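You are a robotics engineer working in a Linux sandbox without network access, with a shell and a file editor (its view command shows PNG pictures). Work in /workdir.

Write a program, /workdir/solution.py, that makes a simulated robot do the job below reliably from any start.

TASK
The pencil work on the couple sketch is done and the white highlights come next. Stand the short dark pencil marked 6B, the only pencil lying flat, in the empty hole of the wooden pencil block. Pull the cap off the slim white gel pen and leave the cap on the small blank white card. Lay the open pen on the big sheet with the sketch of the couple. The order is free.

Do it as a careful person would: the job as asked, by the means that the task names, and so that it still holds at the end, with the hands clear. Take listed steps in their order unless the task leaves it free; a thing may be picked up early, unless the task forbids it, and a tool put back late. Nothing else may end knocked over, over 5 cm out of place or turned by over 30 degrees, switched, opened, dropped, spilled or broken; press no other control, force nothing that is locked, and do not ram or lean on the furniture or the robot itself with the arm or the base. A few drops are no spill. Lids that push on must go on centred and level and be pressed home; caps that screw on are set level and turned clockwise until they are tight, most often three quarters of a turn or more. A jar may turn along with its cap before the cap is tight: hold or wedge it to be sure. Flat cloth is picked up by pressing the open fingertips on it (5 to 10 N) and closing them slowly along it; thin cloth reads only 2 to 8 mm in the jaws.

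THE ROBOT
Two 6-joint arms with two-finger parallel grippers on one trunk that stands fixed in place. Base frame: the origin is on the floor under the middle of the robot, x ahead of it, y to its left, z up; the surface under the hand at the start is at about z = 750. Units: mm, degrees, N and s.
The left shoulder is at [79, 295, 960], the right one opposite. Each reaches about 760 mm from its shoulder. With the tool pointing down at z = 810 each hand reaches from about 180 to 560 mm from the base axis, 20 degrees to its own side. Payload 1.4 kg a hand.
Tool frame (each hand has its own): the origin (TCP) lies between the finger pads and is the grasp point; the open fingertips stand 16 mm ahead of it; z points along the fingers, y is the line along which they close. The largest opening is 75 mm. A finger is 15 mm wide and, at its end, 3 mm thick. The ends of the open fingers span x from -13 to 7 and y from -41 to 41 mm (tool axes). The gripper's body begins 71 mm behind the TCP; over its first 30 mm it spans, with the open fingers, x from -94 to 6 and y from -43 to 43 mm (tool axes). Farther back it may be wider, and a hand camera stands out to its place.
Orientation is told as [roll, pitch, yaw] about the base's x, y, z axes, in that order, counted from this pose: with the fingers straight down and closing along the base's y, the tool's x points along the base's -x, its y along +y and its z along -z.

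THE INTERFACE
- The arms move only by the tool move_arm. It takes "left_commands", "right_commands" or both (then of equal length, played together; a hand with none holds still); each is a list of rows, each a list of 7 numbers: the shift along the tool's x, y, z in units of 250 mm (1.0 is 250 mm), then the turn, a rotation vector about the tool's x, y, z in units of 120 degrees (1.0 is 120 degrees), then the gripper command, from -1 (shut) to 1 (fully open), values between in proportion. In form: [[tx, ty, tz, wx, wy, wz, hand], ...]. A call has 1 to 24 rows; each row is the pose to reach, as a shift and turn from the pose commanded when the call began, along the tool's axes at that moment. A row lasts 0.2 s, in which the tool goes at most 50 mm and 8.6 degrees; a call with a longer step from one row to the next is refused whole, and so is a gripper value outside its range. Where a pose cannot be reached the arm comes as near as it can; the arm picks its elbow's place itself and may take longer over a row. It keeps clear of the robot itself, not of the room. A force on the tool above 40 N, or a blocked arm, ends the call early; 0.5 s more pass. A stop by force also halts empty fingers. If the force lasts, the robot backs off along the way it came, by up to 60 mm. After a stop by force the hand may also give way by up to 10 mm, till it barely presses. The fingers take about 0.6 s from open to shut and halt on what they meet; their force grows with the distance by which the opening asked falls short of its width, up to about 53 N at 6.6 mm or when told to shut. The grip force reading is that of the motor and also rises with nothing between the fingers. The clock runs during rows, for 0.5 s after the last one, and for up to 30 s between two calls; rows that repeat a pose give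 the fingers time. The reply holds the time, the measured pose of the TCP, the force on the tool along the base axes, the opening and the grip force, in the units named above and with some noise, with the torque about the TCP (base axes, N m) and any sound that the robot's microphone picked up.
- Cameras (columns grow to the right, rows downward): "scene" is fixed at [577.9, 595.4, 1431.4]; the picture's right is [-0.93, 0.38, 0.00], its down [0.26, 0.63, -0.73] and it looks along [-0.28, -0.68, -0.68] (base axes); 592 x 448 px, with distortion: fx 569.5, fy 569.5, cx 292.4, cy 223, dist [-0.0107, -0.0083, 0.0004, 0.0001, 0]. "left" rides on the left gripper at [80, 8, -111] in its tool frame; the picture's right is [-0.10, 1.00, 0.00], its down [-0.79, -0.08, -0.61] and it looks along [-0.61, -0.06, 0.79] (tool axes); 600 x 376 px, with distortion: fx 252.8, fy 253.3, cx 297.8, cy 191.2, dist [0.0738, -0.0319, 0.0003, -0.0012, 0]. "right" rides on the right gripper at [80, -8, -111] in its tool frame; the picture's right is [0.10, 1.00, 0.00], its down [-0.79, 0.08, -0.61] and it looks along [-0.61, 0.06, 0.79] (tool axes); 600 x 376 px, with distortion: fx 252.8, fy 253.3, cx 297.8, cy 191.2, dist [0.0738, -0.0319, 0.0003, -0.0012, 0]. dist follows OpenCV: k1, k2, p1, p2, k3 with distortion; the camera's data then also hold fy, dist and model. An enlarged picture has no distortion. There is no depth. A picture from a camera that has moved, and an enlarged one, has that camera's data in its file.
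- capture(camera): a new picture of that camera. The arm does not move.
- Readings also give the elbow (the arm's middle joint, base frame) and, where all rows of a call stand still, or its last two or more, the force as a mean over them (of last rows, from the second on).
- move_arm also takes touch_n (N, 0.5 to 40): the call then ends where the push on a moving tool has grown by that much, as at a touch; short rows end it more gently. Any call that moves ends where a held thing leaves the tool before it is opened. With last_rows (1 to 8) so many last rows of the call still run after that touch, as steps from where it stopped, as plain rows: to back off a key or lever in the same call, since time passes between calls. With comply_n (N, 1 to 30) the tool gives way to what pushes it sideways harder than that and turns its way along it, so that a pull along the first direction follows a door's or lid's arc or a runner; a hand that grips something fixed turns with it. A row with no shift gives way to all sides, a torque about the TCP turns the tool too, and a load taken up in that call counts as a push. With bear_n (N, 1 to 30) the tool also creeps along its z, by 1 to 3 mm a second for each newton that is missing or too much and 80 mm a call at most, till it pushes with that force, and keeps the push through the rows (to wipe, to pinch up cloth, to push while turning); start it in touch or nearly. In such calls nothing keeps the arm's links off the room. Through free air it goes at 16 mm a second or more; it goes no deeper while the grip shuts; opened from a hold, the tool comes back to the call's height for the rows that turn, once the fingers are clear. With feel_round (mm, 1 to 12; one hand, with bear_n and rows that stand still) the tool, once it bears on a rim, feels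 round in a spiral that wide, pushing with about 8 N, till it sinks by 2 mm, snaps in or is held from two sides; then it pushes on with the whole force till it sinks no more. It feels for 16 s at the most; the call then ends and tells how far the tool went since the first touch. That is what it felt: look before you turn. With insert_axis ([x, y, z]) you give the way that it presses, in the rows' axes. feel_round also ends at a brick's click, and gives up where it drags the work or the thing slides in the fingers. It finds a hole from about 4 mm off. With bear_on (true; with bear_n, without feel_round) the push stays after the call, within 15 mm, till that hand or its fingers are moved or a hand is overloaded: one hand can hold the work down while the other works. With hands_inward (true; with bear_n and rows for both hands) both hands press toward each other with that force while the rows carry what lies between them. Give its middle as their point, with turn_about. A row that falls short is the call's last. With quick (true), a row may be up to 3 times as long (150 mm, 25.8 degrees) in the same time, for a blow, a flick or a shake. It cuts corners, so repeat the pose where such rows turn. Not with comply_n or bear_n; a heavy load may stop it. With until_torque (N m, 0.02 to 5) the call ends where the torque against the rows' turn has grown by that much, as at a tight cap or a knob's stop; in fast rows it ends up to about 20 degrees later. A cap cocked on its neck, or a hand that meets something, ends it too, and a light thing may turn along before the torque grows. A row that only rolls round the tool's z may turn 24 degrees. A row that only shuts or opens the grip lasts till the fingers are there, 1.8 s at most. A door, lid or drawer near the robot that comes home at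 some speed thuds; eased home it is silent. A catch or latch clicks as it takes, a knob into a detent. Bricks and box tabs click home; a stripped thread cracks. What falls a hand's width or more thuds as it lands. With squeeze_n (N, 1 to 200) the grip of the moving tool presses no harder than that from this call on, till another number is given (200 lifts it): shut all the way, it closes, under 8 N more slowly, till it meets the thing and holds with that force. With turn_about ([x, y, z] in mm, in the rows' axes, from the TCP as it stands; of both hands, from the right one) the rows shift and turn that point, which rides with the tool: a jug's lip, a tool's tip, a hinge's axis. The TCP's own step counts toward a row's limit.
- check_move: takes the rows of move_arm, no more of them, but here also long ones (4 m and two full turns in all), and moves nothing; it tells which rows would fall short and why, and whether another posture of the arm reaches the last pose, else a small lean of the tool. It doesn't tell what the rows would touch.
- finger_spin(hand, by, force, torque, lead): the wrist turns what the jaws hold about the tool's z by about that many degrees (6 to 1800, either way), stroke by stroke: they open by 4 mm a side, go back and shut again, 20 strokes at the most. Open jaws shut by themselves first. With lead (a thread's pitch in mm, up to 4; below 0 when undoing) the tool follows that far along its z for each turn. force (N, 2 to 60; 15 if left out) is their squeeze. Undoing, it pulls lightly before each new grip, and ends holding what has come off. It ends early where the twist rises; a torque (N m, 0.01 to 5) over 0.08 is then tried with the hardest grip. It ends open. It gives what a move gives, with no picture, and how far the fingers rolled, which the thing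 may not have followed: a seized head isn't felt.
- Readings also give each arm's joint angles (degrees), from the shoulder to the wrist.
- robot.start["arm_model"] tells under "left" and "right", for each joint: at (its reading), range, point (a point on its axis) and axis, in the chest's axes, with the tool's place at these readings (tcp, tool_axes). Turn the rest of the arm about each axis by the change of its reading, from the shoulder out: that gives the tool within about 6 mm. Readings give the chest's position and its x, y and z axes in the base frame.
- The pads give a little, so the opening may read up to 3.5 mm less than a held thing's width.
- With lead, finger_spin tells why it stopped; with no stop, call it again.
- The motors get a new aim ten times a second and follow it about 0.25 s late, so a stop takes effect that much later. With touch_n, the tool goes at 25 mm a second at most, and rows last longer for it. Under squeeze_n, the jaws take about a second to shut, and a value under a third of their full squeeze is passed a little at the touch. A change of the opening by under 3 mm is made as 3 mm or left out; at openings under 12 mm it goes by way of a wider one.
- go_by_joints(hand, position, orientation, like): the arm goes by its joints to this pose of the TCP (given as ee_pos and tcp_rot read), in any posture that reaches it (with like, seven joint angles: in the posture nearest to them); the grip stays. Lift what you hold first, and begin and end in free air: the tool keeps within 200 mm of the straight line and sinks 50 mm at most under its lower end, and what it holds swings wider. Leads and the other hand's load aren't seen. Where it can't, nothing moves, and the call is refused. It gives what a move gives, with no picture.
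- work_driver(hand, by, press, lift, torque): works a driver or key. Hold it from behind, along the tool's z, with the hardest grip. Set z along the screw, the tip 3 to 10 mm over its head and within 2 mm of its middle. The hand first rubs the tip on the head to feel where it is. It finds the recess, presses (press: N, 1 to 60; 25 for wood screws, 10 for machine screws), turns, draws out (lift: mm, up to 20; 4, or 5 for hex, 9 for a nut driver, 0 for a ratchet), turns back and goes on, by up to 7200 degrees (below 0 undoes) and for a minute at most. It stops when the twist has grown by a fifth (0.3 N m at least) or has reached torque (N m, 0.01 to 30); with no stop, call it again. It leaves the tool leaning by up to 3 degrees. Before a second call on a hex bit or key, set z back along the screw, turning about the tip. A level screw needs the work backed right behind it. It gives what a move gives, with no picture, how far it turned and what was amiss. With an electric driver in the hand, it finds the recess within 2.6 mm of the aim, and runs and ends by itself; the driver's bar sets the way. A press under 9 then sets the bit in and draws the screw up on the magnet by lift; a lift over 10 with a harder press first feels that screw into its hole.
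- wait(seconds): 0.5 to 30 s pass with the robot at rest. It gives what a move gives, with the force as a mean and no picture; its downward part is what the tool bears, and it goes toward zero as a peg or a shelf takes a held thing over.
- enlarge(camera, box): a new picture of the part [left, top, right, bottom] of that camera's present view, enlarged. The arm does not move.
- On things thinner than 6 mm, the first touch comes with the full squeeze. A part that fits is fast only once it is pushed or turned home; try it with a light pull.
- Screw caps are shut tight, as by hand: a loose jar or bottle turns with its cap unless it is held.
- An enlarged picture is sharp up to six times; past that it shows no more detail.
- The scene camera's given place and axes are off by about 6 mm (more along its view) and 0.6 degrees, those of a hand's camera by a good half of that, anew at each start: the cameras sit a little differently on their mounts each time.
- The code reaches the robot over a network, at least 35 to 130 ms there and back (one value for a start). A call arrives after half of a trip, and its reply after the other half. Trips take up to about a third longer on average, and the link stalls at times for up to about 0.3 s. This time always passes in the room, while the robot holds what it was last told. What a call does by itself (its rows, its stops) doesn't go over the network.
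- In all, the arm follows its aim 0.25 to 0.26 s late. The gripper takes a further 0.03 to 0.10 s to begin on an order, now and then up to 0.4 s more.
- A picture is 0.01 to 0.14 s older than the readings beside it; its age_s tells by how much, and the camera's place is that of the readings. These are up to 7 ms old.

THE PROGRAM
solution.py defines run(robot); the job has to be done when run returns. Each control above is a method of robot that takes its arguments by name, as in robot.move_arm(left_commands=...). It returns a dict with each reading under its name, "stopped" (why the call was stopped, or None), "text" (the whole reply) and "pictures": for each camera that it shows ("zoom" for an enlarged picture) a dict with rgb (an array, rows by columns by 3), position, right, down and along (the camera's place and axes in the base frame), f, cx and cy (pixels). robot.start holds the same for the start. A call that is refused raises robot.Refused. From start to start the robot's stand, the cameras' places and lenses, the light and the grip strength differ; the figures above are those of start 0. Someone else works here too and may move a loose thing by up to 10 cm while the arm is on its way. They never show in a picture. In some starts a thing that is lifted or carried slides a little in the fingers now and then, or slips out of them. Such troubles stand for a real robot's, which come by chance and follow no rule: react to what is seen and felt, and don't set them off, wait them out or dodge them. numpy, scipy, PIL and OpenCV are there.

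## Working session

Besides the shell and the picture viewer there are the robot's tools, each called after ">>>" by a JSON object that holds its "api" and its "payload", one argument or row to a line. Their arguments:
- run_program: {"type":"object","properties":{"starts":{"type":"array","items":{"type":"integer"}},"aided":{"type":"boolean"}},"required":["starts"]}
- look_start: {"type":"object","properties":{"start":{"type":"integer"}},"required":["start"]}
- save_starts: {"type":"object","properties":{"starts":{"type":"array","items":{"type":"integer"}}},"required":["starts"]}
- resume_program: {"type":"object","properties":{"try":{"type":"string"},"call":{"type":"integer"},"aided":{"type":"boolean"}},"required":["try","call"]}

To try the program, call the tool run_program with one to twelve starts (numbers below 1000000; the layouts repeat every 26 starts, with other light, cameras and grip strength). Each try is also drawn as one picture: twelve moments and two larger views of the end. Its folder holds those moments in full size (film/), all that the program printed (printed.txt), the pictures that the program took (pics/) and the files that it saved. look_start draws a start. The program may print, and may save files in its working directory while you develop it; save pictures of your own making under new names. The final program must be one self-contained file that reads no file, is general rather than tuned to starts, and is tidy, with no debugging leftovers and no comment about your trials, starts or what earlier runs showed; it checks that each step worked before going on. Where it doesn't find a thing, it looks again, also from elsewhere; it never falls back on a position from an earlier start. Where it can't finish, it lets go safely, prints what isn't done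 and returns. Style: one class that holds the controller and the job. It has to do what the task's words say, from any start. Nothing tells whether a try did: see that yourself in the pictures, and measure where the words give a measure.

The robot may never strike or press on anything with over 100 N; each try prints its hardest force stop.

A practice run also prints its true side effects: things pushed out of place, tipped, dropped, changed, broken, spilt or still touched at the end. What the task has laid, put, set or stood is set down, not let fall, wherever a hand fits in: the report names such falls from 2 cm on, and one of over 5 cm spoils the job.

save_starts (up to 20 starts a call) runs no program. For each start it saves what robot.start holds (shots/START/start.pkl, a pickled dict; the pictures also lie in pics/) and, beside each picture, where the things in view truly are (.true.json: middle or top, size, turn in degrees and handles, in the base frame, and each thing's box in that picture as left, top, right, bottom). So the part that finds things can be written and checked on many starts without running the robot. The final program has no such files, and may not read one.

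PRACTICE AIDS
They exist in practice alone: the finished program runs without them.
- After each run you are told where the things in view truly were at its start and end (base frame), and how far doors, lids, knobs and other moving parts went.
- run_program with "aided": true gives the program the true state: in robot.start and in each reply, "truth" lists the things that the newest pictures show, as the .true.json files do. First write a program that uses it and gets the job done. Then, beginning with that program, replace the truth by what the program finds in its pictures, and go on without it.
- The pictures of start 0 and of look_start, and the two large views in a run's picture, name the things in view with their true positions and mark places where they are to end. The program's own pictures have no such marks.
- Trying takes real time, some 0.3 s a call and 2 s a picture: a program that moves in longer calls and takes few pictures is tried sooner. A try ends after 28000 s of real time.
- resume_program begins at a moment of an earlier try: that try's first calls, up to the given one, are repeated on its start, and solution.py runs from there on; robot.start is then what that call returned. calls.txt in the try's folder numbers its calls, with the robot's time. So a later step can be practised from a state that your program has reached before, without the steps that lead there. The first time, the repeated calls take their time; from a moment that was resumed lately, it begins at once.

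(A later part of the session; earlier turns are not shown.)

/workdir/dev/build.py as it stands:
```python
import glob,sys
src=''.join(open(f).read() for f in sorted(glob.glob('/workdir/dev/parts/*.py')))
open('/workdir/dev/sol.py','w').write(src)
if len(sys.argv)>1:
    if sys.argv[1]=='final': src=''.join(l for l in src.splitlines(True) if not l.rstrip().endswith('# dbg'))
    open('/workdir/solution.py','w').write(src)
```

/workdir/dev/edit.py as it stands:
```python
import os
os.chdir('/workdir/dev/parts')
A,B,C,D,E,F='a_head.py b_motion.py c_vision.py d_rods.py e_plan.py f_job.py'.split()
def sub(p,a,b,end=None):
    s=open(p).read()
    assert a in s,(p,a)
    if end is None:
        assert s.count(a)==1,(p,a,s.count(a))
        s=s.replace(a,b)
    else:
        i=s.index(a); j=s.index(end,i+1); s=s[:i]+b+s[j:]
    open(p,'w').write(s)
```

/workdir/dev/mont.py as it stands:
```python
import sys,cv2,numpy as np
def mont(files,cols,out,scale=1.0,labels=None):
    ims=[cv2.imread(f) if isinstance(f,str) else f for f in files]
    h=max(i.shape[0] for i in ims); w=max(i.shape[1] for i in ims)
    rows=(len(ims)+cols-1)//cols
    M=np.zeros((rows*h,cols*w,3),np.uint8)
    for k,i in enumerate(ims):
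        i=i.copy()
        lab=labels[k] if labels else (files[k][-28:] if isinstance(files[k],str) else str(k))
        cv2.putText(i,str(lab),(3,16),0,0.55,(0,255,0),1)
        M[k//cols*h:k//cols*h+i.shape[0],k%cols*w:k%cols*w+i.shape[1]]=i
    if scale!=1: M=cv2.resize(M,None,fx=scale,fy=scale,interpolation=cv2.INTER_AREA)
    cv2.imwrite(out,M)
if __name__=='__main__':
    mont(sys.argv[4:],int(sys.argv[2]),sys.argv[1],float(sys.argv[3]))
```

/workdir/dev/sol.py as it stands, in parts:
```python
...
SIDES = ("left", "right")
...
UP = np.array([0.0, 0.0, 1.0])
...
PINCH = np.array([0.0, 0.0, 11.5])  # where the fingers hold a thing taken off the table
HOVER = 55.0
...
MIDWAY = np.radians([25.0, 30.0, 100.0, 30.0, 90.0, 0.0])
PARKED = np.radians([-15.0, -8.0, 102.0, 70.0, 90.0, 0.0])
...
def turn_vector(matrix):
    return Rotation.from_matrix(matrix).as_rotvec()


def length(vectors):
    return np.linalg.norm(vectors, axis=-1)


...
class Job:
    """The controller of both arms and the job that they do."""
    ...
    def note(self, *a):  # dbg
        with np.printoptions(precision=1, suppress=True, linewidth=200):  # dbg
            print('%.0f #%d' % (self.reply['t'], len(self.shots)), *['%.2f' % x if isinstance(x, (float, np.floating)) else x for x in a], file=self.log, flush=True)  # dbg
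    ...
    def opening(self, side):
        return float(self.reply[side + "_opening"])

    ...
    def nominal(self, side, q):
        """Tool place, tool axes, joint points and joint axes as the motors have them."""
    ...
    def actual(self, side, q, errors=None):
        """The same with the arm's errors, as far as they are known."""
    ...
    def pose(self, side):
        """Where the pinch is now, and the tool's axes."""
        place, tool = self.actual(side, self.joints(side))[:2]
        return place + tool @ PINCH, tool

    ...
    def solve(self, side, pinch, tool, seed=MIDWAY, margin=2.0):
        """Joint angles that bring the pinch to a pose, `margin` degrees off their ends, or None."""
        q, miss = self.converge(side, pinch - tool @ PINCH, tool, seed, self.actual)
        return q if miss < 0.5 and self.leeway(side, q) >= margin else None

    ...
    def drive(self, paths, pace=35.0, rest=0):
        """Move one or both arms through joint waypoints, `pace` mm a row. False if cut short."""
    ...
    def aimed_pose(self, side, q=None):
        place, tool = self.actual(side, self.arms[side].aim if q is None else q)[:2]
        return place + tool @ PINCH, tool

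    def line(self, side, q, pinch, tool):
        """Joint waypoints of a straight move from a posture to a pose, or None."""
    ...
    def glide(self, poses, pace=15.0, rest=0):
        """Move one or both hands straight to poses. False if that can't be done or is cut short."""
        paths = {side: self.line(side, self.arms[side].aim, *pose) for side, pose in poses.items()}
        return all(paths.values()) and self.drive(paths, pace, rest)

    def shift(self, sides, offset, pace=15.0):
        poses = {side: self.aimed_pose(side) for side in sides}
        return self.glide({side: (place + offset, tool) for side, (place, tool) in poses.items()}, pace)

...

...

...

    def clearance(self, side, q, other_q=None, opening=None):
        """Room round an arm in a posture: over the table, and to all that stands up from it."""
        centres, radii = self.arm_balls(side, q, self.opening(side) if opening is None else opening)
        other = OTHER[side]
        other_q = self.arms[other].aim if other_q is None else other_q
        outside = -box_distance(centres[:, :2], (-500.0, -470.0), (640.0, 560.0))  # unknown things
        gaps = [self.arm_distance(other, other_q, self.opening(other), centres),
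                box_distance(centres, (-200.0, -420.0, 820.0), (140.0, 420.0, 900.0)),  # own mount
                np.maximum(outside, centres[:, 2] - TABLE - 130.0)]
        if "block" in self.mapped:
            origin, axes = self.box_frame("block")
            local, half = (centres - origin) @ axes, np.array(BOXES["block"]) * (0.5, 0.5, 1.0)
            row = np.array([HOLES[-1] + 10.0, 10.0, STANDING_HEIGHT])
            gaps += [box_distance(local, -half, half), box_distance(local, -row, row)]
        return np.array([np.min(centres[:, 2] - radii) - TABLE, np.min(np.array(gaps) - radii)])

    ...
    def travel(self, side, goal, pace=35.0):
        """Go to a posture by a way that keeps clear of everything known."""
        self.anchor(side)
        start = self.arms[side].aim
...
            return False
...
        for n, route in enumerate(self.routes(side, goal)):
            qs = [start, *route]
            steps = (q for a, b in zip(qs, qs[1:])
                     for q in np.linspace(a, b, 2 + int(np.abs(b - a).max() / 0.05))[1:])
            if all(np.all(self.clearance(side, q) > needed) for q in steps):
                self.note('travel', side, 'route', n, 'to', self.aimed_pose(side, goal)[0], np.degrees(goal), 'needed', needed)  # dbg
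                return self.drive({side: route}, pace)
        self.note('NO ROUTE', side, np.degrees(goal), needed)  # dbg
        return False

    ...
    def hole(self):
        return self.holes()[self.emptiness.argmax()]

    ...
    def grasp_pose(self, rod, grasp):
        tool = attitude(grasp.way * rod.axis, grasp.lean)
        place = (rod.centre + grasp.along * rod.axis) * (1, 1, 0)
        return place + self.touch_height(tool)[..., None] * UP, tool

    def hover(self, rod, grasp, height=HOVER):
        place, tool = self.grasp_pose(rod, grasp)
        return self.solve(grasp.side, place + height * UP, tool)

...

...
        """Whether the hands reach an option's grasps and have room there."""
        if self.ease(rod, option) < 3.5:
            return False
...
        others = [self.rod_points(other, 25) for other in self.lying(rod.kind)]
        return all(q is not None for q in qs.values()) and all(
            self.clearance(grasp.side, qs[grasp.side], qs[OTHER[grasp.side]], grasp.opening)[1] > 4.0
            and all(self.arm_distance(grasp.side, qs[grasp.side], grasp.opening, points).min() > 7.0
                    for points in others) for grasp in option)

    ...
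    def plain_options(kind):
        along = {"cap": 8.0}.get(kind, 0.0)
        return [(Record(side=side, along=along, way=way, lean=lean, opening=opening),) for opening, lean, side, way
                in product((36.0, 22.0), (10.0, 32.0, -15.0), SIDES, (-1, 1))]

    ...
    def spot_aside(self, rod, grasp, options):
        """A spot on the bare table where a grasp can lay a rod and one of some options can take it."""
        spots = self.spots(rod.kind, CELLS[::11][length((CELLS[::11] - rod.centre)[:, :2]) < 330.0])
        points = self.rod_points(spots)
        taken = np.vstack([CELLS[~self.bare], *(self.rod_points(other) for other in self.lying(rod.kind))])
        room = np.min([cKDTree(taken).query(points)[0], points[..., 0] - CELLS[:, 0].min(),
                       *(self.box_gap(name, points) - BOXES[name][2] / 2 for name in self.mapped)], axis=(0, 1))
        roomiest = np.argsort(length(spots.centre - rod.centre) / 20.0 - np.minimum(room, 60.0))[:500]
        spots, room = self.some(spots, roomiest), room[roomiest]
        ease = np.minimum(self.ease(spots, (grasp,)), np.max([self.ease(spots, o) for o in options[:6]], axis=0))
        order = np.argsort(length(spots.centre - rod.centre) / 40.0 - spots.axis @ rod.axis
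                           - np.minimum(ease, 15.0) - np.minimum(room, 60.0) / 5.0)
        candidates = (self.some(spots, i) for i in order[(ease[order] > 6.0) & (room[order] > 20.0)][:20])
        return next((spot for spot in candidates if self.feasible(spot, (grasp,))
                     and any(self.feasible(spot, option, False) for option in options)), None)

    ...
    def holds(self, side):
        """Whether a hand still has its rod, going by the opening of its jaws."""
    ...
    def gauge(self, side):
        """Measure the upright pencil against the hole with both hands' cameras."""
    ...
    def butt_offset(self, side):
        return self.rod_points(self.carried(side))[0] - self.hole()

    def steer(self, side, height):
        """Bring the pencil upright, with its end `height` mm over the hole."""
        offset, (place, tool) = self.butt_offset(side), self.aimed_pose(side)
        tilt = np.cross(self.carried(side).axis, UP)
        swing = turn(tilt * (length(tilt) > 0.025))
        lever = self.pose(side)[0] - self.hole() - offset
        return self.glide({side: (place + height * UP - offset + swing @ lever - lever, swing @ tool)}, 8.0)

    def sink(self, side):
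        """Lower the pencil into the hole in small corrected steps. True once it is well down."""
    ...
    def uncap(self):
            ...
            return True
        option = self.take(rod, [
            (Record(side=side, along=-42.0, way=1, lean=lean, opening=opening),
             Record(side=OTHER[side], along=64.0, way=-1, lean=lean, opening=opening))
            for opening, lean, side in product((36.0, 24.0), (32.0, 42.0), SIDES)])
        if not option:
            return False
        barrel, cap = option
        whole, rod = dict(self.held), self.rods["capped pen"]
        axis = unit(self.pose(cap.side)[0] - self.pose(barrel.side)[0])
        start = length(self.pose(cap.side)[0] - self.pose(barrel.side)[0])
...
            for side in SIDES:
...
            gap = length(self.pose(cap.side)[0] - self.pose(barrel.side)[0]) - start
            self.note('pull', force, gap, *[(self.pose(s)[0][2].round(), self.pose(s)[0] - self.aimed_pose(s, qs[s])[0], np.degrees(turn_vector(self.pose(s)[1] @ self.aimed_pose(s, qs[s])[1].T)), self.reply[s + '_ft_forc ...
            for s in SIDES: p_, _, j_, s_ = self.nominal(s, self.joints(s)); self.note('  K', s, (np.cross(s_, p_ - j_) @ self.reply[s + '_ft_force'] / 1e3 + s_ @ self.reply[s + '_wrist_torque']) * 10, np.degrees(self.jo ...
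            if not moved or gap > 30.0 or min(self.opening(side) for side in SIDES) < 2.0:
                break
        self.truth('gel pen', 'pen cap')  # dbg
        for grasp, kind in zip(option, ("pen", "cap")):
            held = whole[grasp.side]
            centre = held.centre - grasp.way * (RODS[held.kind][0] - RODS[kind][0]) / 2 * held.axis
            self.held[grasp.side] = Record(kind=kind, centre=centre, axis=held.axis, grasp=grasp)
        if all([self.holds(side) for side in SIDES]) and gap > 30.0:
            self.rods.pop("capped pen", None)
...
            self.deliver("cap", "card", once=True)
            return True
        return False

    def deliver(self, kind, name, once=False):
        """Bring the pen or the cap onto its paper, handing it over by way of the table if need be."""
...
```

View /workdir/runs/007_start4/film.png

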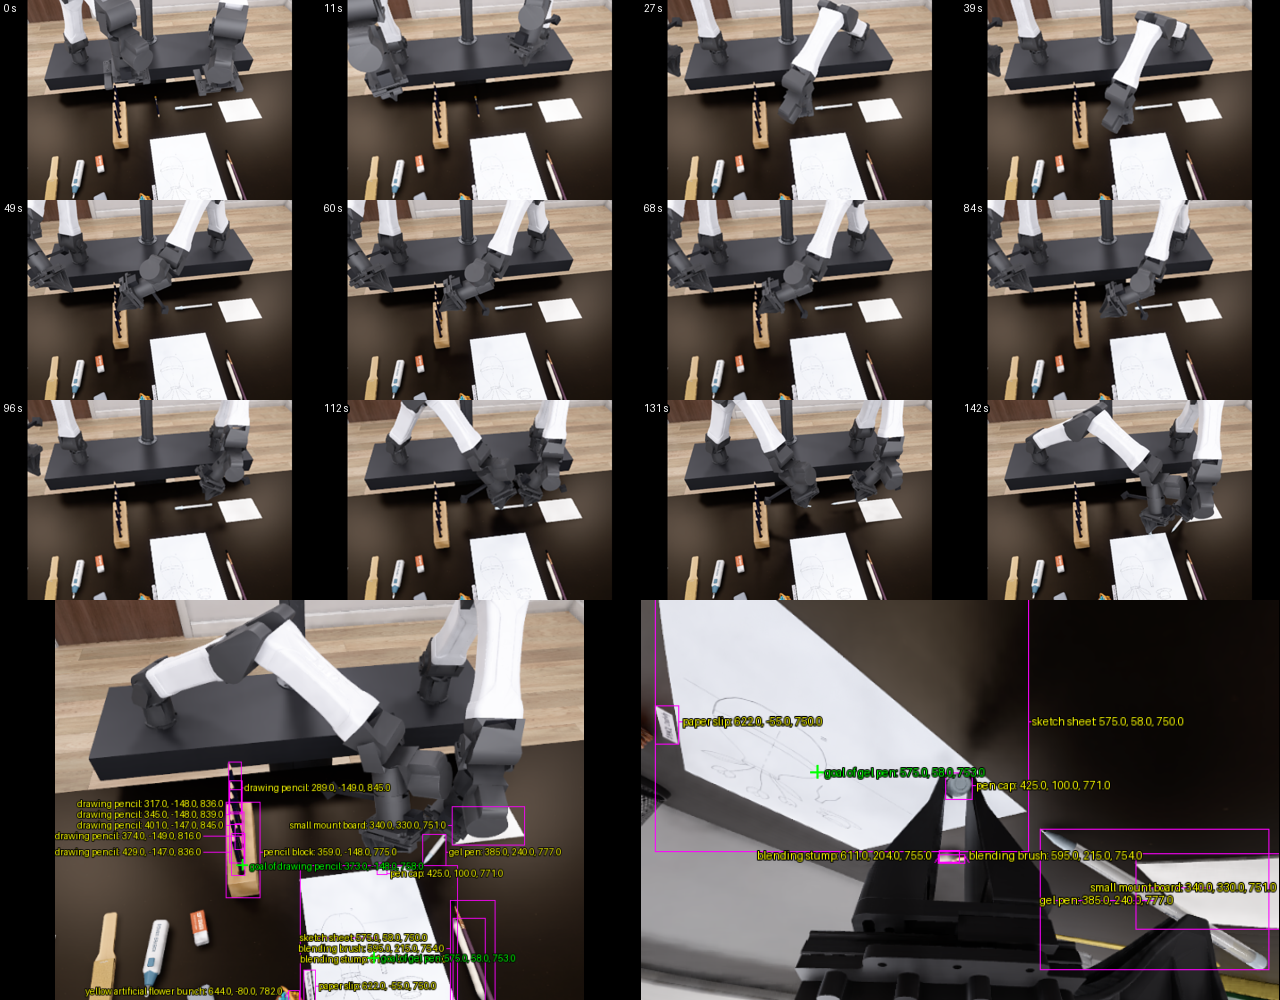

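```bash
cd /workdir/dev; python3 - <<'E'
import sys; sys.path.insert(0,'/workdir/dev')
from edit import *
sub(A,"HOVER = 55.0\n","HOVER = 55.0\nSTIFFNESS = np.array([80.0, 80.0, 80.0, 10.0, 10.0, 10.0]) * 1e3  # of the joints, N mm a radian\n")
sub(B,"    def clearance(self",'''    def leverage(self, side, q, point):
        """How a point that rides with the hand moves with each joint."""
        _, _, joints, spins = self.actual(side, q)
        return np.cross(spins, point - joints)

    def nudge(self, side, point, offset):
        """Shift a point that rides with the hand a little. The soft wrist keeps its aim, and so keeps still."""
        q = self.arms[side].aim.copy()
        q[:3] += np.linalg.solve(self.leverage(side, q, point)[:3].T, offset)
        return self.drive({side: [q]}, 6.0)

    def strained(self, side, q, force):
        """The aim that makes the soft joints pull with a force while the hand is held in posture `q`."""
        return q + self.leverage(side, q, self.aimed_pose(side, q)[0]) @ force / STIFFNESS

    def clearance(self''')
sub(B,'''        needed = np.min([(30.0, 30.0), self.clearance(side, start), self.clearance(side, goal)], axis=0) - 3.0
''','''        room = self.clearance(side, goal)
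        if room.min() < 2.0:
            self.note('NO ROOM', side, np.degrees(goal), room)  # dbg
            return False
        needed = np.min([(30.0, 30.0), self.clearance(side, start), room], axis=0) - 3.0
''')
sub(E,"(10.0, 35.0, -15.0, 50.0)","(10.0, 32.0, -15.0)")
sub(E,"qs = {side: PARKED for side in SIDES} | {grasp.side: self.hover(rod, grasp, 0.0) for grasp in option}",
"qs = {side: self.arms[side].aim if self.held[side] and now else PARKED for side in SIDES}\n        qs.update({grasp.side: self.hover(rod, grasp, 0.0) for grasp in option})")
sub(E,"def feasible(self, rod, option):","def feasible(self, rod, option, now=True):")
sub(E,"any(self.feasible(spot, option) for option in options)), None)","any(self.feasible(spot, option, False) for option in options)), None)")
sub(F,"        for _ in range(12):\n            aims",'''        qs = {side: self.joints(side) for side in SIDES}
        for force in np.arange(4.0, 35.0, 3.0):
            pulls = {grasp.side: -grasp.way * force * axis for grasp in option}
            lowest = min(self.clearance(side, self.strained(side, qs[side], pulls[side]))[0] for side in SIDES)
            for side in SIDES:
                place, tool = self.aimed_pose(side, qs[side])
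                qs[side] = (self.line(side, qs[side], place + max(12.0 - lowest, 0.0) * UP, tool) or [qs[side]])[-1]
            moved = self.drive({side: [self.strained(side, qs[side], pulls[side])] for side in SIDES}, 5.0)
            gap = length(self.pose(cap.side)[0] - self.pose(barrel.side)[0]) - start
            self.note('pull', force, gap, *[(self.pose(s)[0][2].round(), self.pose(s)[0] - self.aimed_pose(s, qs[s])[0], np.degrees(turn_vector(self.pose(s)[1] @ self.aimed_pose(s, qs[s])[1].T)), self.reply[s + '_ft_force'], self.reply[s + '_wrist_torque'], self.opening(s)) for s in SIDES])  # dbg
            for s in SIDES: p_, _, j_, s_ = self.nominal(s, self.joints(s)); self.note('  K', s, (np.cross(s_, p_ - j_) @ self.reply[s + '_ft_force'] / 1e3 + s_ @ self.reply[s + '_wrist_torque']) * 10, np.degrees(self.joints(s) - self.arms[s].aim))  # dbg
''',"            if not moved or gap")
sub(F,"if not moved or gap > 55.0 or","if not moved or gap > 30.0 or")
sub(F,'''and gap > 55.0:
            self.rods.pop("capped pen", None)
            self.shift([barrel.side], -15.0 * axis)
            self.deliver("cap", "card", once=True)
''','''and gap > 30.0:
            self.rods.pop("capped pen", None)
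            self.glide({grasp.side: (place + 35.0 * UP - 40.0 * grasp.way * axis, tool)
                        for grasp in option for place, tool in [self.grasp_pose(rod, grasp)]})
            self.deliver("cap", "card", once=True)
''')
sub(F,"        whole = dict(self.held)\n","        whole, rod = dict(self.held), self.rods[\"capped pen\"]\n")
E
python3 build.py; cat sol.py > /tmp/exp.py; cat >> /tmp/exp.py <<'E'

def insert(self, side):
    for trial in range(14):
        wrist = trial % 2
        move = (lambda d: self.shift([side], d, 6.0)) if wrist else (lambda d: self.nudge(side, self.hole(), d))
        if not self.holds(side): return False
        self.gauge(side); self.steer(side, 6.0)
        for k in range(14):
            o = self.butt_offset(side)
            self.note('  al', wrist, o, np.degrees(self.joints(side) - self.arms[side].aim)*10)
            if length(o[:2]) < 0.6 and o[2] < 4.0: break
            move(np.array([-0.8*o[0], -0.8*o[1], -np.clip(o[2]-2.5, 0, 4)]))
        self.gauge(side)
        o0 = self.butt_offset(side)
        move(-(o0[2] + 6.0) * UP)
        o1 = self.butt_offset(side)
        move(-4 * UP)
        o2 = self.butt_offset(side)
        self.note('PECK', wrist, 'n', k, o, o0, o1, o2)
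        if o2[2] < -6 and trial >= 10:
            return self.sink(side)
        self.shift([side], 12 * UP, 6)
        for _ in range(4):
            if self.butt_offset(side)[2] < 9: self.shift([side], (13 - self.butt_offset(side)[2]) * UP, 6)
    return False
Job.insert = insert
E
cp /tmp/exp.py ../solution.py
```

```text
(no output)
```

>>> {"api": "run_program", "payload": {
  "starts": [0,16],
  "aided": true
}}

```text
start 0: the program ran to its end; ended at 316 s after 372 calls; force stops 0; side effects: none; picture: runs/008_start0/film.png
truly, at the start (base frame, mm): drawing pencil middle [330.0, 50.0, 753.0], turned 0.0 degrees; hole 4 of the pencil block top [424.0, -100.0, 758.0], turned 0.0 degrees; gel pen middle [350.0, 200.0, 755.0], turned -90.0 degrees; sketch sheet middle [625.0, 108.0, 750.0], its own corners [[476.0, 212.0, 750.0], [477.0, 2.0, 750.0], [774.0, 3.0, 750.0], [773.0, 213.0, 750.0]], 100% lying open; drawing pencil middle [340.0, -100.0, 845.0], turned 11.0 degrees; drawing pencil middle [368.0, -100.0, 836.0], turned -7.0 degrees; pen cap middle [350.0, 143.0, 757.0], turned -90.0 degrees; drawing pencil middle [396.0, -100.0, 839.0], turned -12.0 degrees; drawing pencil middle [452.0, -100.0, 845.0], turned -1.0 degrees; small mount board middle [390.0, 380.0, 751.0], turned -90.0 degrees; pencil block middle [410.0, -100.0, 775.0], turned 0.0 degrees; drawing pencil middle [480.0, -100.0, 836.0], turned -1.0 degrees; blending brush middle [645.0, 265.0, 754.0], turned -179.0 degrees; blending stump middle [661.0, 254.0, 755.0], turned 180.0 degrees; block eraser middle [550.0, -175.0, 756.0], turned 10.0 degrees; battery eraser middle [583.0, -244.0, 759.0], turned -6.0 degrees
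truly, at the end (base frame, mm): drawing pencil middle [421.0, -94.0, 816.0], turned -119.0 degrees; hole 4 of the pencil block top [420.0, -93.0, 758.0], turned 2.0 degrees; gel pen middle [578.0, 115.0, 755.0], turned -62.0 degrees; sketch sheet middle [620.0, 108.0, 750.0], its own corners [[468.0, 208.0, 750.0], [475.0, -2.0, 750.0], [772.0, 8.0, 750.0], [765.0, 218.0, 750.0]], 100% lying open; pen cap middle [385.0, 374.0, 759.0], turned 16.0 degrees; small mount board middle [392.0, 376.0, 751.0], turned -90.0 degrees; drawing pencil middle [336.0, -96.0, 845.0], turned 18.0 degrees; drawing pencil middle [364.0, -95.0, 836.0], turned 14.0 degrees; drawing pencil middle [392.0, -94.0, 839.0], turned 14.0 degrees; drawing pencil middle [448.0, -92.0, 845.0], turned 21.0 degrees; drawing pencil middle [476.0, -91.0, 836.0], turned 8.0 degrees; pencil block middle [406.0, -94.0, 775.0], turned 2.0 degrees; battery eraser middle [583.0, -244.0, 759.0], turned -6.0 degrees; sandpaper lead pointer middle [590.0, -325.0, 754.0], turned 3.0 degrees; block eraser middle [550.0, -175.0, 756.0], turned 10.0 degrees; eraser button middle [604.0, -247.0, 769.0], slid to -0.0 (shut 0.0, open 2.0)
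truly, parts that move: eraser button slides from 0 (shut) to 2 (open) mm: -0 at the start, -0 to -0 on the way, -0 at the end

start 16: the program ran to its end; ended at 384 s after 424 calls; force stops 0; side effects: none; picture: runs/008_start16/film.png
truly, at the start (base frame, mm): drawing pencil middle [330.0, -50.0, 753.0], turned 0.0 degrees; hole 4 of the pencil block top [424.0, -200.0, 758.0], turned 0.0 degrees; gel pen middle [350.0, 100.0, 755.0], turned -90.0 degrees; sketch sheet middle [625.0, 8.0, 750.0], its own corners [[476.0, 113.0, 750.0], [477.0, -97.0, 750.0], [774.0, -97.0, 750.0], [773.0, 113.0, 750.0]], 100% lying open; drawing pencil middle [340.0, -200.0, 845.0], turned 11.0 degrees; drawing pencil middle [396.0, -200.0, 839.0], turned -12.0 degrees; drawing pencil middle [368.0, -200.0, 836.0], turned -7.0 degrees; drawing pencil middle [452.0, -200.0, 845.0], turned -1.0 degrees; drawing pencil middle [480.0, -200.0, 836.0], turned -1.0 degrees; pencil block middle [410.0, -200.0, 775.0], turned 0.0 degrees; pen cap middle [350.0, 43.0, 757.0], turned -90.0 degrees; block eraser middle [550.0, -275.0, 756.0], turned 10.0 degrees; battery eraser middle [584.0, -344.0, 759.0], turned -6.0 degrees; eraser button middle [604.0, -346.0, 769.0], slid to -0.0 (shut 0.0, open 2.0); small mount board middle [390.0, 280.0, 751.0], turned -90.0 degrees; kneaded eraser middle [665.0, -270.0, 756.0]
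truly, at the end (base frame, mm): drawing pencil middle [422.0, -199.0, 816.0], turned -179.0 degrees; hole 4 of the pencil block top [423.0, -198.0, 758.0], turned 0.0 degrees; gel pen middle [575.0, 16.0, 755.0], turned -65.0 degrees; sketch sheet middle [616.0, 9.0, 750.0], its own corners [[464.0, 107.0, 750.0], [473.0, -103.0, 750.0], [769.0, -90.0, 750.0], [760.0, 120.0, 750.0]], 100% lying open; drawing pencil middle [339.0, -197.0, 845.0], turned 7.0 degrees; drawing pencil middle [367.0, -197.0, 836.0], turned 11.0 degrees; drawing pencil middle [395.0, -197.0, 839.0], turned 3.0 degrees; small mount board middle [390.0, 280.0, 751.0], turned -90.0 degrees; drawing pencil middle [451.0, -198.0, 845.0], turned 3.0 degrees; drawing pencil middle [479.0, -198.0, 836.0], turned 0.0 degrees; pencil block middle [409.0, -198.0, 775.0], turned 0.0 degrees; block eraser middle [550.0, -275.0, 756.0], turned 10.0 degrees; battery eraser middle [584.0, -344.0, 759.0], turned -6.0 degrees; eraser button middle [604.0, -346.0, 769.0], slid to -0.0 (shut 0.0, open 2.0); sandpaper lead pointer middle [590.0, -425.0, 754.0], turned 3.0 degrees; eraser nib middle [645.0, -351.0, 759.0], turned to -0.0 degrees (shut 0.0, open 360.0)
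truly, parts that move: eraser button slides from 0 (shut) to 2 (open) mm: -0 at the start, -0 to -0 on the way, -0 at the end; eraser nib turns from 0 (shut) to 360 (open) degrees: -0 at the start, -0 to -0 on the way, -0 at the end
```

```bash
cd /workdir; for s in 0 16; do grep -e PECK -e STEP -e CUT -e 'NO R' -e LOST runs/008_start$s/log.txt | cut -c1-200; done; grep '  al' runs/008_start0/log.txt | head -42 | cut -d' ' -f4-;  grep -e pull -e '  K' -e 'TRUTH [gp]' runs/008_start0/log.txt | sed 's/array//g'
```

```text
63 #24 PECK 0 n 13 [ 0.8 -0.8  0.4] [ 1.4 -1.5 -0.1] [ 1.3 -1.7 -0.1] [ 1.7 -1.9 -0.4]
79 #32 PECK 1 n 11 [-0.2 -0.5 -1. ] [ 0.6 -0.2 -0.9] [ 1.2 -0.4 -3.5] [ 1.1 -0.5 -7.6]
91 #40 PECK 0 n 6 [ 0.4 -0.   1.8] [1.2 0.1 2.1] [ 0.5  0.6 -8. ] [ -0.1   0.6 -10.8]
102 #48 PECK 1 n 5 [-0.1 -0.2  3. ] [1.3 0.2 3. ] [ 1.   0.2 -5.8] [  1.6   0.3 -10. ]
113 #56 PECK 0 n 4 [-0.1  0.2  2.4] [-0.5 -0.5  3.2] [-0.  -1.1 -6.3] [-0.  -1.3 -9.1]
127 #64 PECK 1 n 9 [-0.1 -0.6 -0.5] [ 1.3  0.2 -0.6] [ 0.7  0.1 -6.8] [  1.2   1.1 -11.1]
139 #72 PECK 0 n 6 [ 0.  -0.3  1.9] [1.  0.2 1.9] [ 1.2  0.4 -6.5] [  1.2  -0.2 -10.9]
150 #80 PECK 1 n 5 [0.2 0.5 2.9] [1.8 0.8 2.5] [ 1.6  0.6 -6. ] [  1.6   0.5 -10.5]
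163 #88 PECK 0 n 7 [ 0.2 -0.4  0.3] [ 1.2 -0.   0.2] [-0.3  1.1 -8.3] [ -0.4   0.9 -11.7]
174 #96 PECK 1 n 5 [-0.2  0.4  1.5] [0.7 0.4 1.2] [ 0.9  0.6 -5.8] [ 1.  -0.  -8.2]
190 #104 PECK 0 n 12 [ 0.4 -0.3  1.7] [1.3 0.4 1.6] [ 0.4  1.1 -1.1] [-1.   1.9 -7.3]
200 #106 STEP pencil True
259 #112 STEP capped pen True
277 #115 STEP pen True
311 #121 STEP cap True
63 #24 PECK 0 n 5 [ 0.3 -0.2  1.5] [-0.1  1.2  1. ] [-0.8  1.4 -5. ] [ -0.4   1.  -10. ]
72 #32 PECK 1 n 3 [-0.4  0.2  2.3] [-1.   2.5  2.3] [ 1.   3.8 -0.1] [ 2.6  5.6 -0.4]
87 #40 PECK 0 n 11 [-0.3  0.3  1.2] [-0.   0.8  0.7] [-1.5  1.1 -4.6] [-1.1  0.7 -9.8]
104 #48 PECK 1 n 12 [ 0.5 -0.3  1. ] [0.4 0.8 0.2] [ 1.1  0.6 -0.9] [ 2.3  2.  -1.1]
115 #56 PECK 0 n 6 [ 0.3 -0.3  0.5] [0.4 1.5 0. ] [-1.4  1.9 -3.7] [-1.6  2.  -9.2]
125 #64 PECK 1 n 4 [ 0.1 -0.3  1.3] [0.2 1.6 0.6] [ 1.9  2.4 -0.7] [ 1.6  4.6 -0.7]
142 #72 PECK 0 n 13 [ 0.6 -0.  -0.1] [ 0.8  1.3 -0.6] [-0.1  0.9 -3.8] [-1.2  0.6 -9.8]
153 #80 PECK 1 n 6 [0.2 0.5 2.1] [1.2 1.2 2. ] [ 0.5  1.4 -6.3] [  0.4   0.8 -11.8]
163 #88 PECK 0 n 5 [ 0.  -0.5  0.6] [-0.2  0.7 -0.3] [-1.2  1.  -5.9] [ -1.3   1.  -10.3]
173 #96 PECK 1 n 5 [ 0.5 -0.1  2.7] [-0.   1.1  2.2] [-0.2  1.3 -5.9] [ -0.6   1.3 -10.1]
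187 #104 PECK 0 n 11 [-0.1  0.1  1.7] [-0.3  0.9  0.8] [-1.8  1.5 -3.2] [-2.4  1.5 -7.5]
197 #106 STEP pencil True
267 #115 STEP capped pen True
288 #118 STEP pen True
340 #131 STEP cap False
380 #144 STEP cap False
 al 0 [1.7 0.7 5.9] [-3.2 -4.2  3.2  8.7 -7.3 -1.5]
 al 0 [ 2.2 -1.   4.9] [-2.8 -6.5  5.3  1.1 -5.1 -0.5]
 al 0 [ 1.8 -1.2  3.6] [-2.4 -6.   1.2  4.1 -4.6 -2.1]
 al 0 [ 1.7 -1.4  3.7] [-2.3 -5.2 -0.9  1.7 -4.8 -1.5]
 al 0 [ 1.9 -0.9  3.5] [-2.7 -4.5 -3.5  1.6 -5.1 -2.4]
 al 0 [-0.9  0.3  1.4] [-2.3 -4.3 -3.1  4.2 -4.7 -2. ]
 al 0 [-0.8  0.3  1.2] [-2.2 -4.8 -1.8  4.1 -4.9 -1.7]
 al 0 [-0.8  0.3  1.1] [-2.  -5.7 -0.3  3.9 -4.9 -1.7]
 al 0 [-1.  -0.1  0.6] [-1.3 -5.4 -1.1  6.6 -4.9 -2.6]
 al 0 [-0.8  0.6 -0.6] [-1.5 -4.8 -0.2  7.2 -5.3 -3.3]
 al 0 [ 1.2 -0.5  0.2] [-1.5 -5.6  3.4 -3.  -2.9  0.7]
 al 0 [ 0.9 -0.7  0.6] [-1.4 -4.5  0.5 -1.5 -3.5 -0. ]
 al 0 [ 0.8 -0.6  0.3] [-1.2 -3.2 -0.2 -3.6 -2.6  1. ]
 al 0 [ 0.8 -0.8  0.4] [-1.1 -1.8 -1.7 -4.6 -3.5 -0.3]
 al 1 [ 4.5 -3.7 17.2] [ 0.  -0.2  0.6 -3.6  1.3 -0.5]
 al 1 [-0.2  0.1 10.7] [-0.   2.4 -1.3  1.8  1.2 -0.8]
 al 1 [ 1.6 -0.2 11. ] [-0.8 -2.3 -1.6  2.   1.6 -0.1]
 al 1 [ 1.3 -1.7 11.2] [-0.1 -5.6 -4.7  4.5  0.9 -1.3]
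 al 1 [-0.5  0.6  5.7] [-0.5 -5.5 -1.8  3.1  0.8 -1.5]
 al 1 [-0.8  0.4  2.4] [-0.2 -6.4 -0.9  4.3  1.3 -1.4]
 al 1 [-0.8  0.1  1.1] [-0.1 -4.8 -0.   2.5  0.4 -1.5]
 al 1 [-0.7  0.1  0.9] [ 0.4 -5.8  2.6 -0.3  1.6 -0.1]
 al 1 [-0.6  0.9  0.5] [-0.3 -6.5  5.1 -1.5  1.  -0.4]
 al 1 [-1.4  0.1 -0.8] [ 0.6 -5.8  6.4 -2.2  1.  -0.2]
 al 1 [ 1.1  0.4 -0.8] [-0.2 -5.4  5.8 -2.8  2.3 -0.3]
 al 1 [-0.2 -0.5 -1. ] [ 0.3 -4.3  4.1 -1.1  1.  -1.3]
 al 0 [ 0.5 -0.5 14.6] [-0.5 -4.8  9.7 -1.7  1.  -2.1]
 al 0 [ 1.2 -1.4 14.2] [ 0.1 -8.1  8.9 -2.6  2.3 -0.6]
 al 0 [ 0.1 -1.4  9.5] [ 1.3 -6.3  7.9 -4.   2.7 -0.3]
 al 0 [0.3 0.3 5.4] [ 0.5 -6.3  8.1 -3.4  1.9 -1.3]
 al 0 [ 1.  -0.3  4.6] [ 0.5 -8.1  6.1 -1.1  2.4 -1.4]
 al 0 [ 0.2 -1.1  3.4] [ 1.1 -8.1  5.2 -1.8  1.4 -1.6]
 al 0 [ 0.4 -0.   1.8] [ 1.  -7.   4.1 -0.8  2.1 -2. ]
 al 1 [ 3.3 -2.9 13.5] [ 1.5  4.  -1.5  2.   5.5 -1.3]
 al 1 [-0.   0.4  8.8] [ 1.1  4.  -2.3  7.   5.8 -1.5]
 al 1 [ 1.1 -0.7  9.1] [ 1.  -0.6 -2.3  6.6  5.  -2.5]
 al 1 [ 0.5 -0.4  7.4] [ 0.9 -4.   0.6  2.4  5.  -1.3]
 al 1 [ 1.1 -0.6  7.5] [ 0.9 -8.5 -1.7  7.1  5.9 -1.4]
 al 1 [-0.1 -0.2  3. ] [ 1.3 -8.4 -0.4  5.5  6.2 -1. ]
 al 0 [ 0.6 -0.9 15.1] [ 1.5 -5.1  8.1  0.9  6.6 -1.6]
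 al 0 [ 1.1 -0.9 13.8] [ 1.6 -8.1  9.1 -1.9  7.3 -0.9]
 al 0 [-0.8 -0.8  9.7] [ 1.1 -5.9  5.8  1.6  1.3 -2.2]
237 #112 pull 4.00 4.89 (np.float64(791.0), ([-3. ,  2.3, -5.5]), ([0.5, 0.5, 0.4]), [0.1, -2.3, -2.3], [-0.07, -0.07, 0.0], 8.2) (np.float64(791.0), ([-1.4, -2.5, -6. ]), ([-0.6,  0.5, -0.1]), [-1.9, 0.4, -1.0], [0.19, -0.07, -0.02], 12.5)
237 #112   K left [ 6.4  5.   2.3 -1.7 -3.5 -0.5] [ 0.7  0.5  0.7 -1.3 -3.5  0.3]
237 #112   K right [ 9.3  4.3  3.8  0.7 -3.1  0.6] [ 0.8  0.2 -0.6 -4.4 -2.2  0. ]
239 #112 pull 7.00 7.57 (np.float64(809.0), ([-2.1,  4.6, -5.9]), ([0.9, 0.7, 0.5]), [0.3, -5.6, -3.1], [-0.07, -0.01, 0.05], 8.2) (np.float64(808.0), ([-0.8, -3. , -7.3]), ([-0.7,  0.6, -0. ]), [1.2, 7.4, -2.0], [0.2, -0.05, -0.03], 12.5)
239 #112   K left [15.2  7.3  3.2 -2.1 -8.7  0.1] [ 1.2  0.7  0.3 -1.2 -6.1  0.2]
239 #112   K right [ 15.3  -0.9 -16.9 -15.6  -4.5  -0.6] [ 1.3  0.2 -1.2 -7.5 -3.9 -0.1]
241 #112 pull 10.00 8.95 (np.float64(825.0), ([-3.5,  5.6, -5.5]), ([1.1, 0.4, 0.6]), [-3.4, -9.5, -2.9], [-0.16, 0.0, 0.04], 8.2) (np.float64(823.0), ([-1.7, -3.3, -7.4]), ([-0.8,  0.7, -0.2]), [-1.3, 8.3, -0.1], [0.25, -0.13, 0.07], 12.5)
241 #112   K left [ 28.2  11.4  16.8   6.5 -16.4   1.7] [ 1.7  0.   0.9 -1.8 -8.8  0.2]
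241 #112   K right [ 29.8  -9.3 -20.6 -16.1  -9.6  -0.8] [  2.   -0.1  -1.4 -10.8  -5.4   0.1]
242 #112 pull 13.00 139.38 (np.float64(831.0), ([ -7.6,  53.7, -13.3]), ([12.7,  2. ,  2.6]), [-0.9, -0.4, -2.2], [-0.03, -0.03, 0.03], 8.2) (np.float64(808.0), ([-13.2, -84.5, -36.4]), ([-17.4,   6. ,  -4.8]), [3.0, 2.2, -0.8], [0.04, 0.02, -0.03], 12.5)
242 #112   K left [ 0.9  6.4  7.2  1.3 -0.8  0.5] [ 0.1  0.5  0.4 -0.  -0.2 -0.1]
242 #112   K right [ -5.1  -1.7 -10.   -8.9   1.5  -0.9] [ 0.1  0.5  0.5 -0.6 -0.6  0. ]
242 #112 TRUTH gel pen [339.0, 254.0, 822.0] 106.00 102
242 #112 TRUTH pen cap [333.0, 59.0, 807.0] -113.00 72
```

```bash
cd /workdir; sed -n '/STEP pencil/,$p' runs/008_start0/log.txt | grep -v -e ' reg ' -e pull -e '  K' -e '  down' -e '^ \[' | cut -c1-220 | sed 's/array//g;s/namespace//g'; echo; sed -n '/STEP pen T/,$p' runs/008_start16/log.txt | grep -v -e ' reg ' -e travel -e '  K' -e '  down' -e '^ \[' | cut -c1-220 | head -20; grep -e 'set aside' -e 'TRUTH pen' runs/008_start16/log.txt; cd runs; python3 ../dev/mont.py /tmp/m1.png 3 1 008_start0/v107* 008_start0/v11[3-9]* 008_start0/v12[01]* 008_start16/v119* 008_start16/v118*
```

```text
200 #106 STEP pencil True
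200 #106 travel right route 0 to [ 310.7 -370.3 1008.3] [-15.  -8. 102.  70.  90.   0.] needed [27. 27.]
204 #106 vantage left [ 19.2  14.9 246.9] 1.84
204 #106 travel left route 0 to [396.9 157.1 861.3] [ 36.8  18.5 114.2  37.3 108.7 -67.1] needed [27. 27.]
207 #107 travel right route 0 to [ 310.8 -370.2 1008.3] [-15.  -8. 102.  70.  90.   0.] needed [27. 27.]
208 #107 vantage left [ -9.3 -20.1 373. ] 1.73
208 #107 travel left route 0 to [296.3 193.6 980.6] [ 45.6   0.4 107.8  83.8 111.8 -97.4] needed [27. 27.]
210 #108   white capped pen [356.1 191.8 755.5] -89.95 size 153.00 [ 9.9 11.2 12.5  9.9  8.8  8.7  8.4  8.2  8.2  8.1  8.   7.5]
210 #108 located capped pen [356.1 191.8 755.5] -89.95
210 #108 take capped pen ((side='left', along=-42.0, way=1, lean=32.0, opening=36.0), (side='right', along=64.0, way=-1, lean=32.0, opening=36.0))
210 #108 travel right route 0 to [ 310.8 -370.2 1008.3] [-15.  -8. 102.  70.  90.   0.] needed [27. 27.]
212 #108 travel left route 0 to [356.  233.8 812.5] [  1.6  18.8 122.4  42.2  59.3 -86.9] needed [27. 27.]
214 #108 travel right route 67 to [356.1 127.8 812.5] [ 52.3  44.   81.3  26.9  70.  -31.6] needed [27. 27.]
224 #109   refit left capped pen slide 4.23 off 0.85 slant -0.00 164 154 [[3.2 4.2]
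224 #110   refit right capped pen slide -8.62 off -0.36 slant 0.00 162 154 [[ 9.6 -1.4]
227 #111   refit left capped pen slide 1.48 off -0.39 slant -0.00 170 154 [[ 4.5  1.5]
227 #112   refit right capped pen slide -1.99 off -0.16 slant 0.00 164 154 [[13.5  8.5]
234 #112 gripped [(8.2, 52.5, ([-34.3,  -1.3,  23.8])), (12.5, 52.8, ([-53.4,  -0.7,  34.4]))]
234 #112 touch left 0.33 sigma 1.81
234 #112 touch right -2.17 sigma 2.29
242 #112 TRUTH gel pen [339.0, 254.0, 822.0] 106.00 102
242 #112 TRUTH pen cap [333.0, 59.0, 807.0] -113.00 72
244 #112 set aside right (kind='cap', centre=([352. , 116. , 755.8]), axis=([-0.3, -1. ,  0. ]))
244 #112 travel right route 4 to [335.4  54.2 787.5] [ 50.1  31.7 110.3   7.1  75.9 -19.7] needed [26.3  2.7]
259 #112 STEP capped pen True
259 #112 travel right route 4 to [ 310.8 -370.2 1009.4] [-15.  -8. 102.  70.  90.   0.] needed [27.   3.4]
263 #112 travel left route 0 to [571.1 137.5 787.5] [ 12.8  55.7  67.1  37.9  68.2 -41.1] needed [26.8  3.9]
266 #113 paper sheet 24 24 -40.14
274 #113 vantage left [-45.4 127.4 246.9] 1.10
274 #113 travel left route 0 to [566.6 160.4 863.8] [ 21.1  56.4  47.4  71.3  95.4 -90.5] needed [27.  22.8]
277 #115 STEP pen True
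277 #115 vantage left [ 30.7   7.2 261.6] 1.78
277 #115 travel left route 0 to [403.3  28.1 872.3] [22.  55.5 56.3 79.5 58.5 42.4] needed [27. 27.]
284 #116   white cap [338.8  58.3 755.5] -111.36 size 44.45 [ 9.8 10.5 10.8 10.8 11.2 11.3 13.4 14.1  5.8  4.6  4.8  4.5]
284 #116 located cap [338.8  58.3 755.5] -111.36
284 #116 take cap ((side='left', along=8.0, way=-1, lean=10.0, opening=36.0),)
284 #116 travel left route 0 to [335.9  50.8 810.6] [ 39.3  31.2 100.8  55.  100.2 109.8] needed [27. 27.]
287 #117   refit left cap slide -8.45 off -0.62 slant 0.00 50 45 [[ 2.4 -8.4]]
289 #118   refit left cap slide -0.86 off 1.25 slant 0.00 51 45 [[ 2.9 -0.9]]
295 #118 gripped [(12.9, 52.9, ([-7.7,  0.3,  1.9]))]
295 #118 touch left 0.27 sigma 1.57
296 #118 travel left route 0 to [390.5 373.6 785.6] [-12.4  29.  112.2  33.   92.    4.4] needed [23.7 27. ]
300 #119 paper card 25 26 -29.61
307 #119 vantage left [-23.8  -4.8 245.7] 1.84
307 #119 travel left route 0 to [331.6 341.5 855.6] [ 10.   31.1 102.5  73.8 107.8 -68. ] needed [27. 27.]
311 #121 STEP cap True
311 #121 travel left route 0 to [ 318.7  368.3 1014.7] [-15.  -8. 102.  70.  90.   0.] needed [27. 27.]

288 #118 STEP pen True
295 #118 vantage right [-47.2 -34.5 285.3] 1.54
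300 #119 vantage right [ -7.5 -16.4 315.5] 1.80
302 #120 vantage right [-12.    6.9 317.6] 1.85
317 #121 vantage left [ -2.8  19.5 323.6] 1.49
320 #122 vantage left [-21.5  -3.8 289.7] 1.63
322 #123 vantage left [-20.4 -37.9 275.4] 1.67
324 #124   white cap [ 661.5 -109.9  755.5] 0.33 size 46.84 [10.2 10.1 10.8 11.  10.6 10.2 10.1 10.4 10.3 10.  10.1 10.4]
334 #129   white cap [ 659.1 -111.   755.5] -178.93 size 48.32 [ 6.4  9.5  9.8  9.4  9.7 10.1 10.1  9.9 10.5 10.2 10.2  9.8]
340 #131   white cap [ 662.2 -110.3  755.5] -179.22 size 46.18 [ 7.9  9.3 10.8 10.1  9.1 12.9 10.   9.  11.1 10.7 11.   8.5]
340 #131 NOT FOUND ('cap',)
340 #131 STEP cap False
344 #131 vantage right [-26.8  -8.8 231.2] 1.77
347 #132 vantage right [-43.1  66.  324.4] 1.46
350 #133 vantage right [-16.5  25.8 352.9] 1.59
355 #134 vantage left [ 23.1  36.4 264.3] 1.70
359 #135 vantage left [ -3.2  29.9 349. ] 1.79
361 #136   white cap [ 663.9 -108.   755.5] 0.26 size 50.33 [ 9.8  9.9  9.6 10.4  9.6  9.7 10.3  9.7 10.1  9.5 10.   9.6]
362 #136 vantage left [-45.6  12.8 308.8] 1.68
364 #137   white cap [ 658.7 -108.4  755.5] -179.80 size 48.87 [ 9.4 10.9 10.1 10.  10.2  9.8  9.5  9.8 10.2 10.5 10.5  9.4]
254 #115 TRUTH pen cap [339.0, -12.0, 799.0] -119.00 78
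256 #115 set aside right namespace(kind='cap', centre=array([364. ,  20. , 755.8]), axis=array([ 0.5, -0.9,  0. ]))
```

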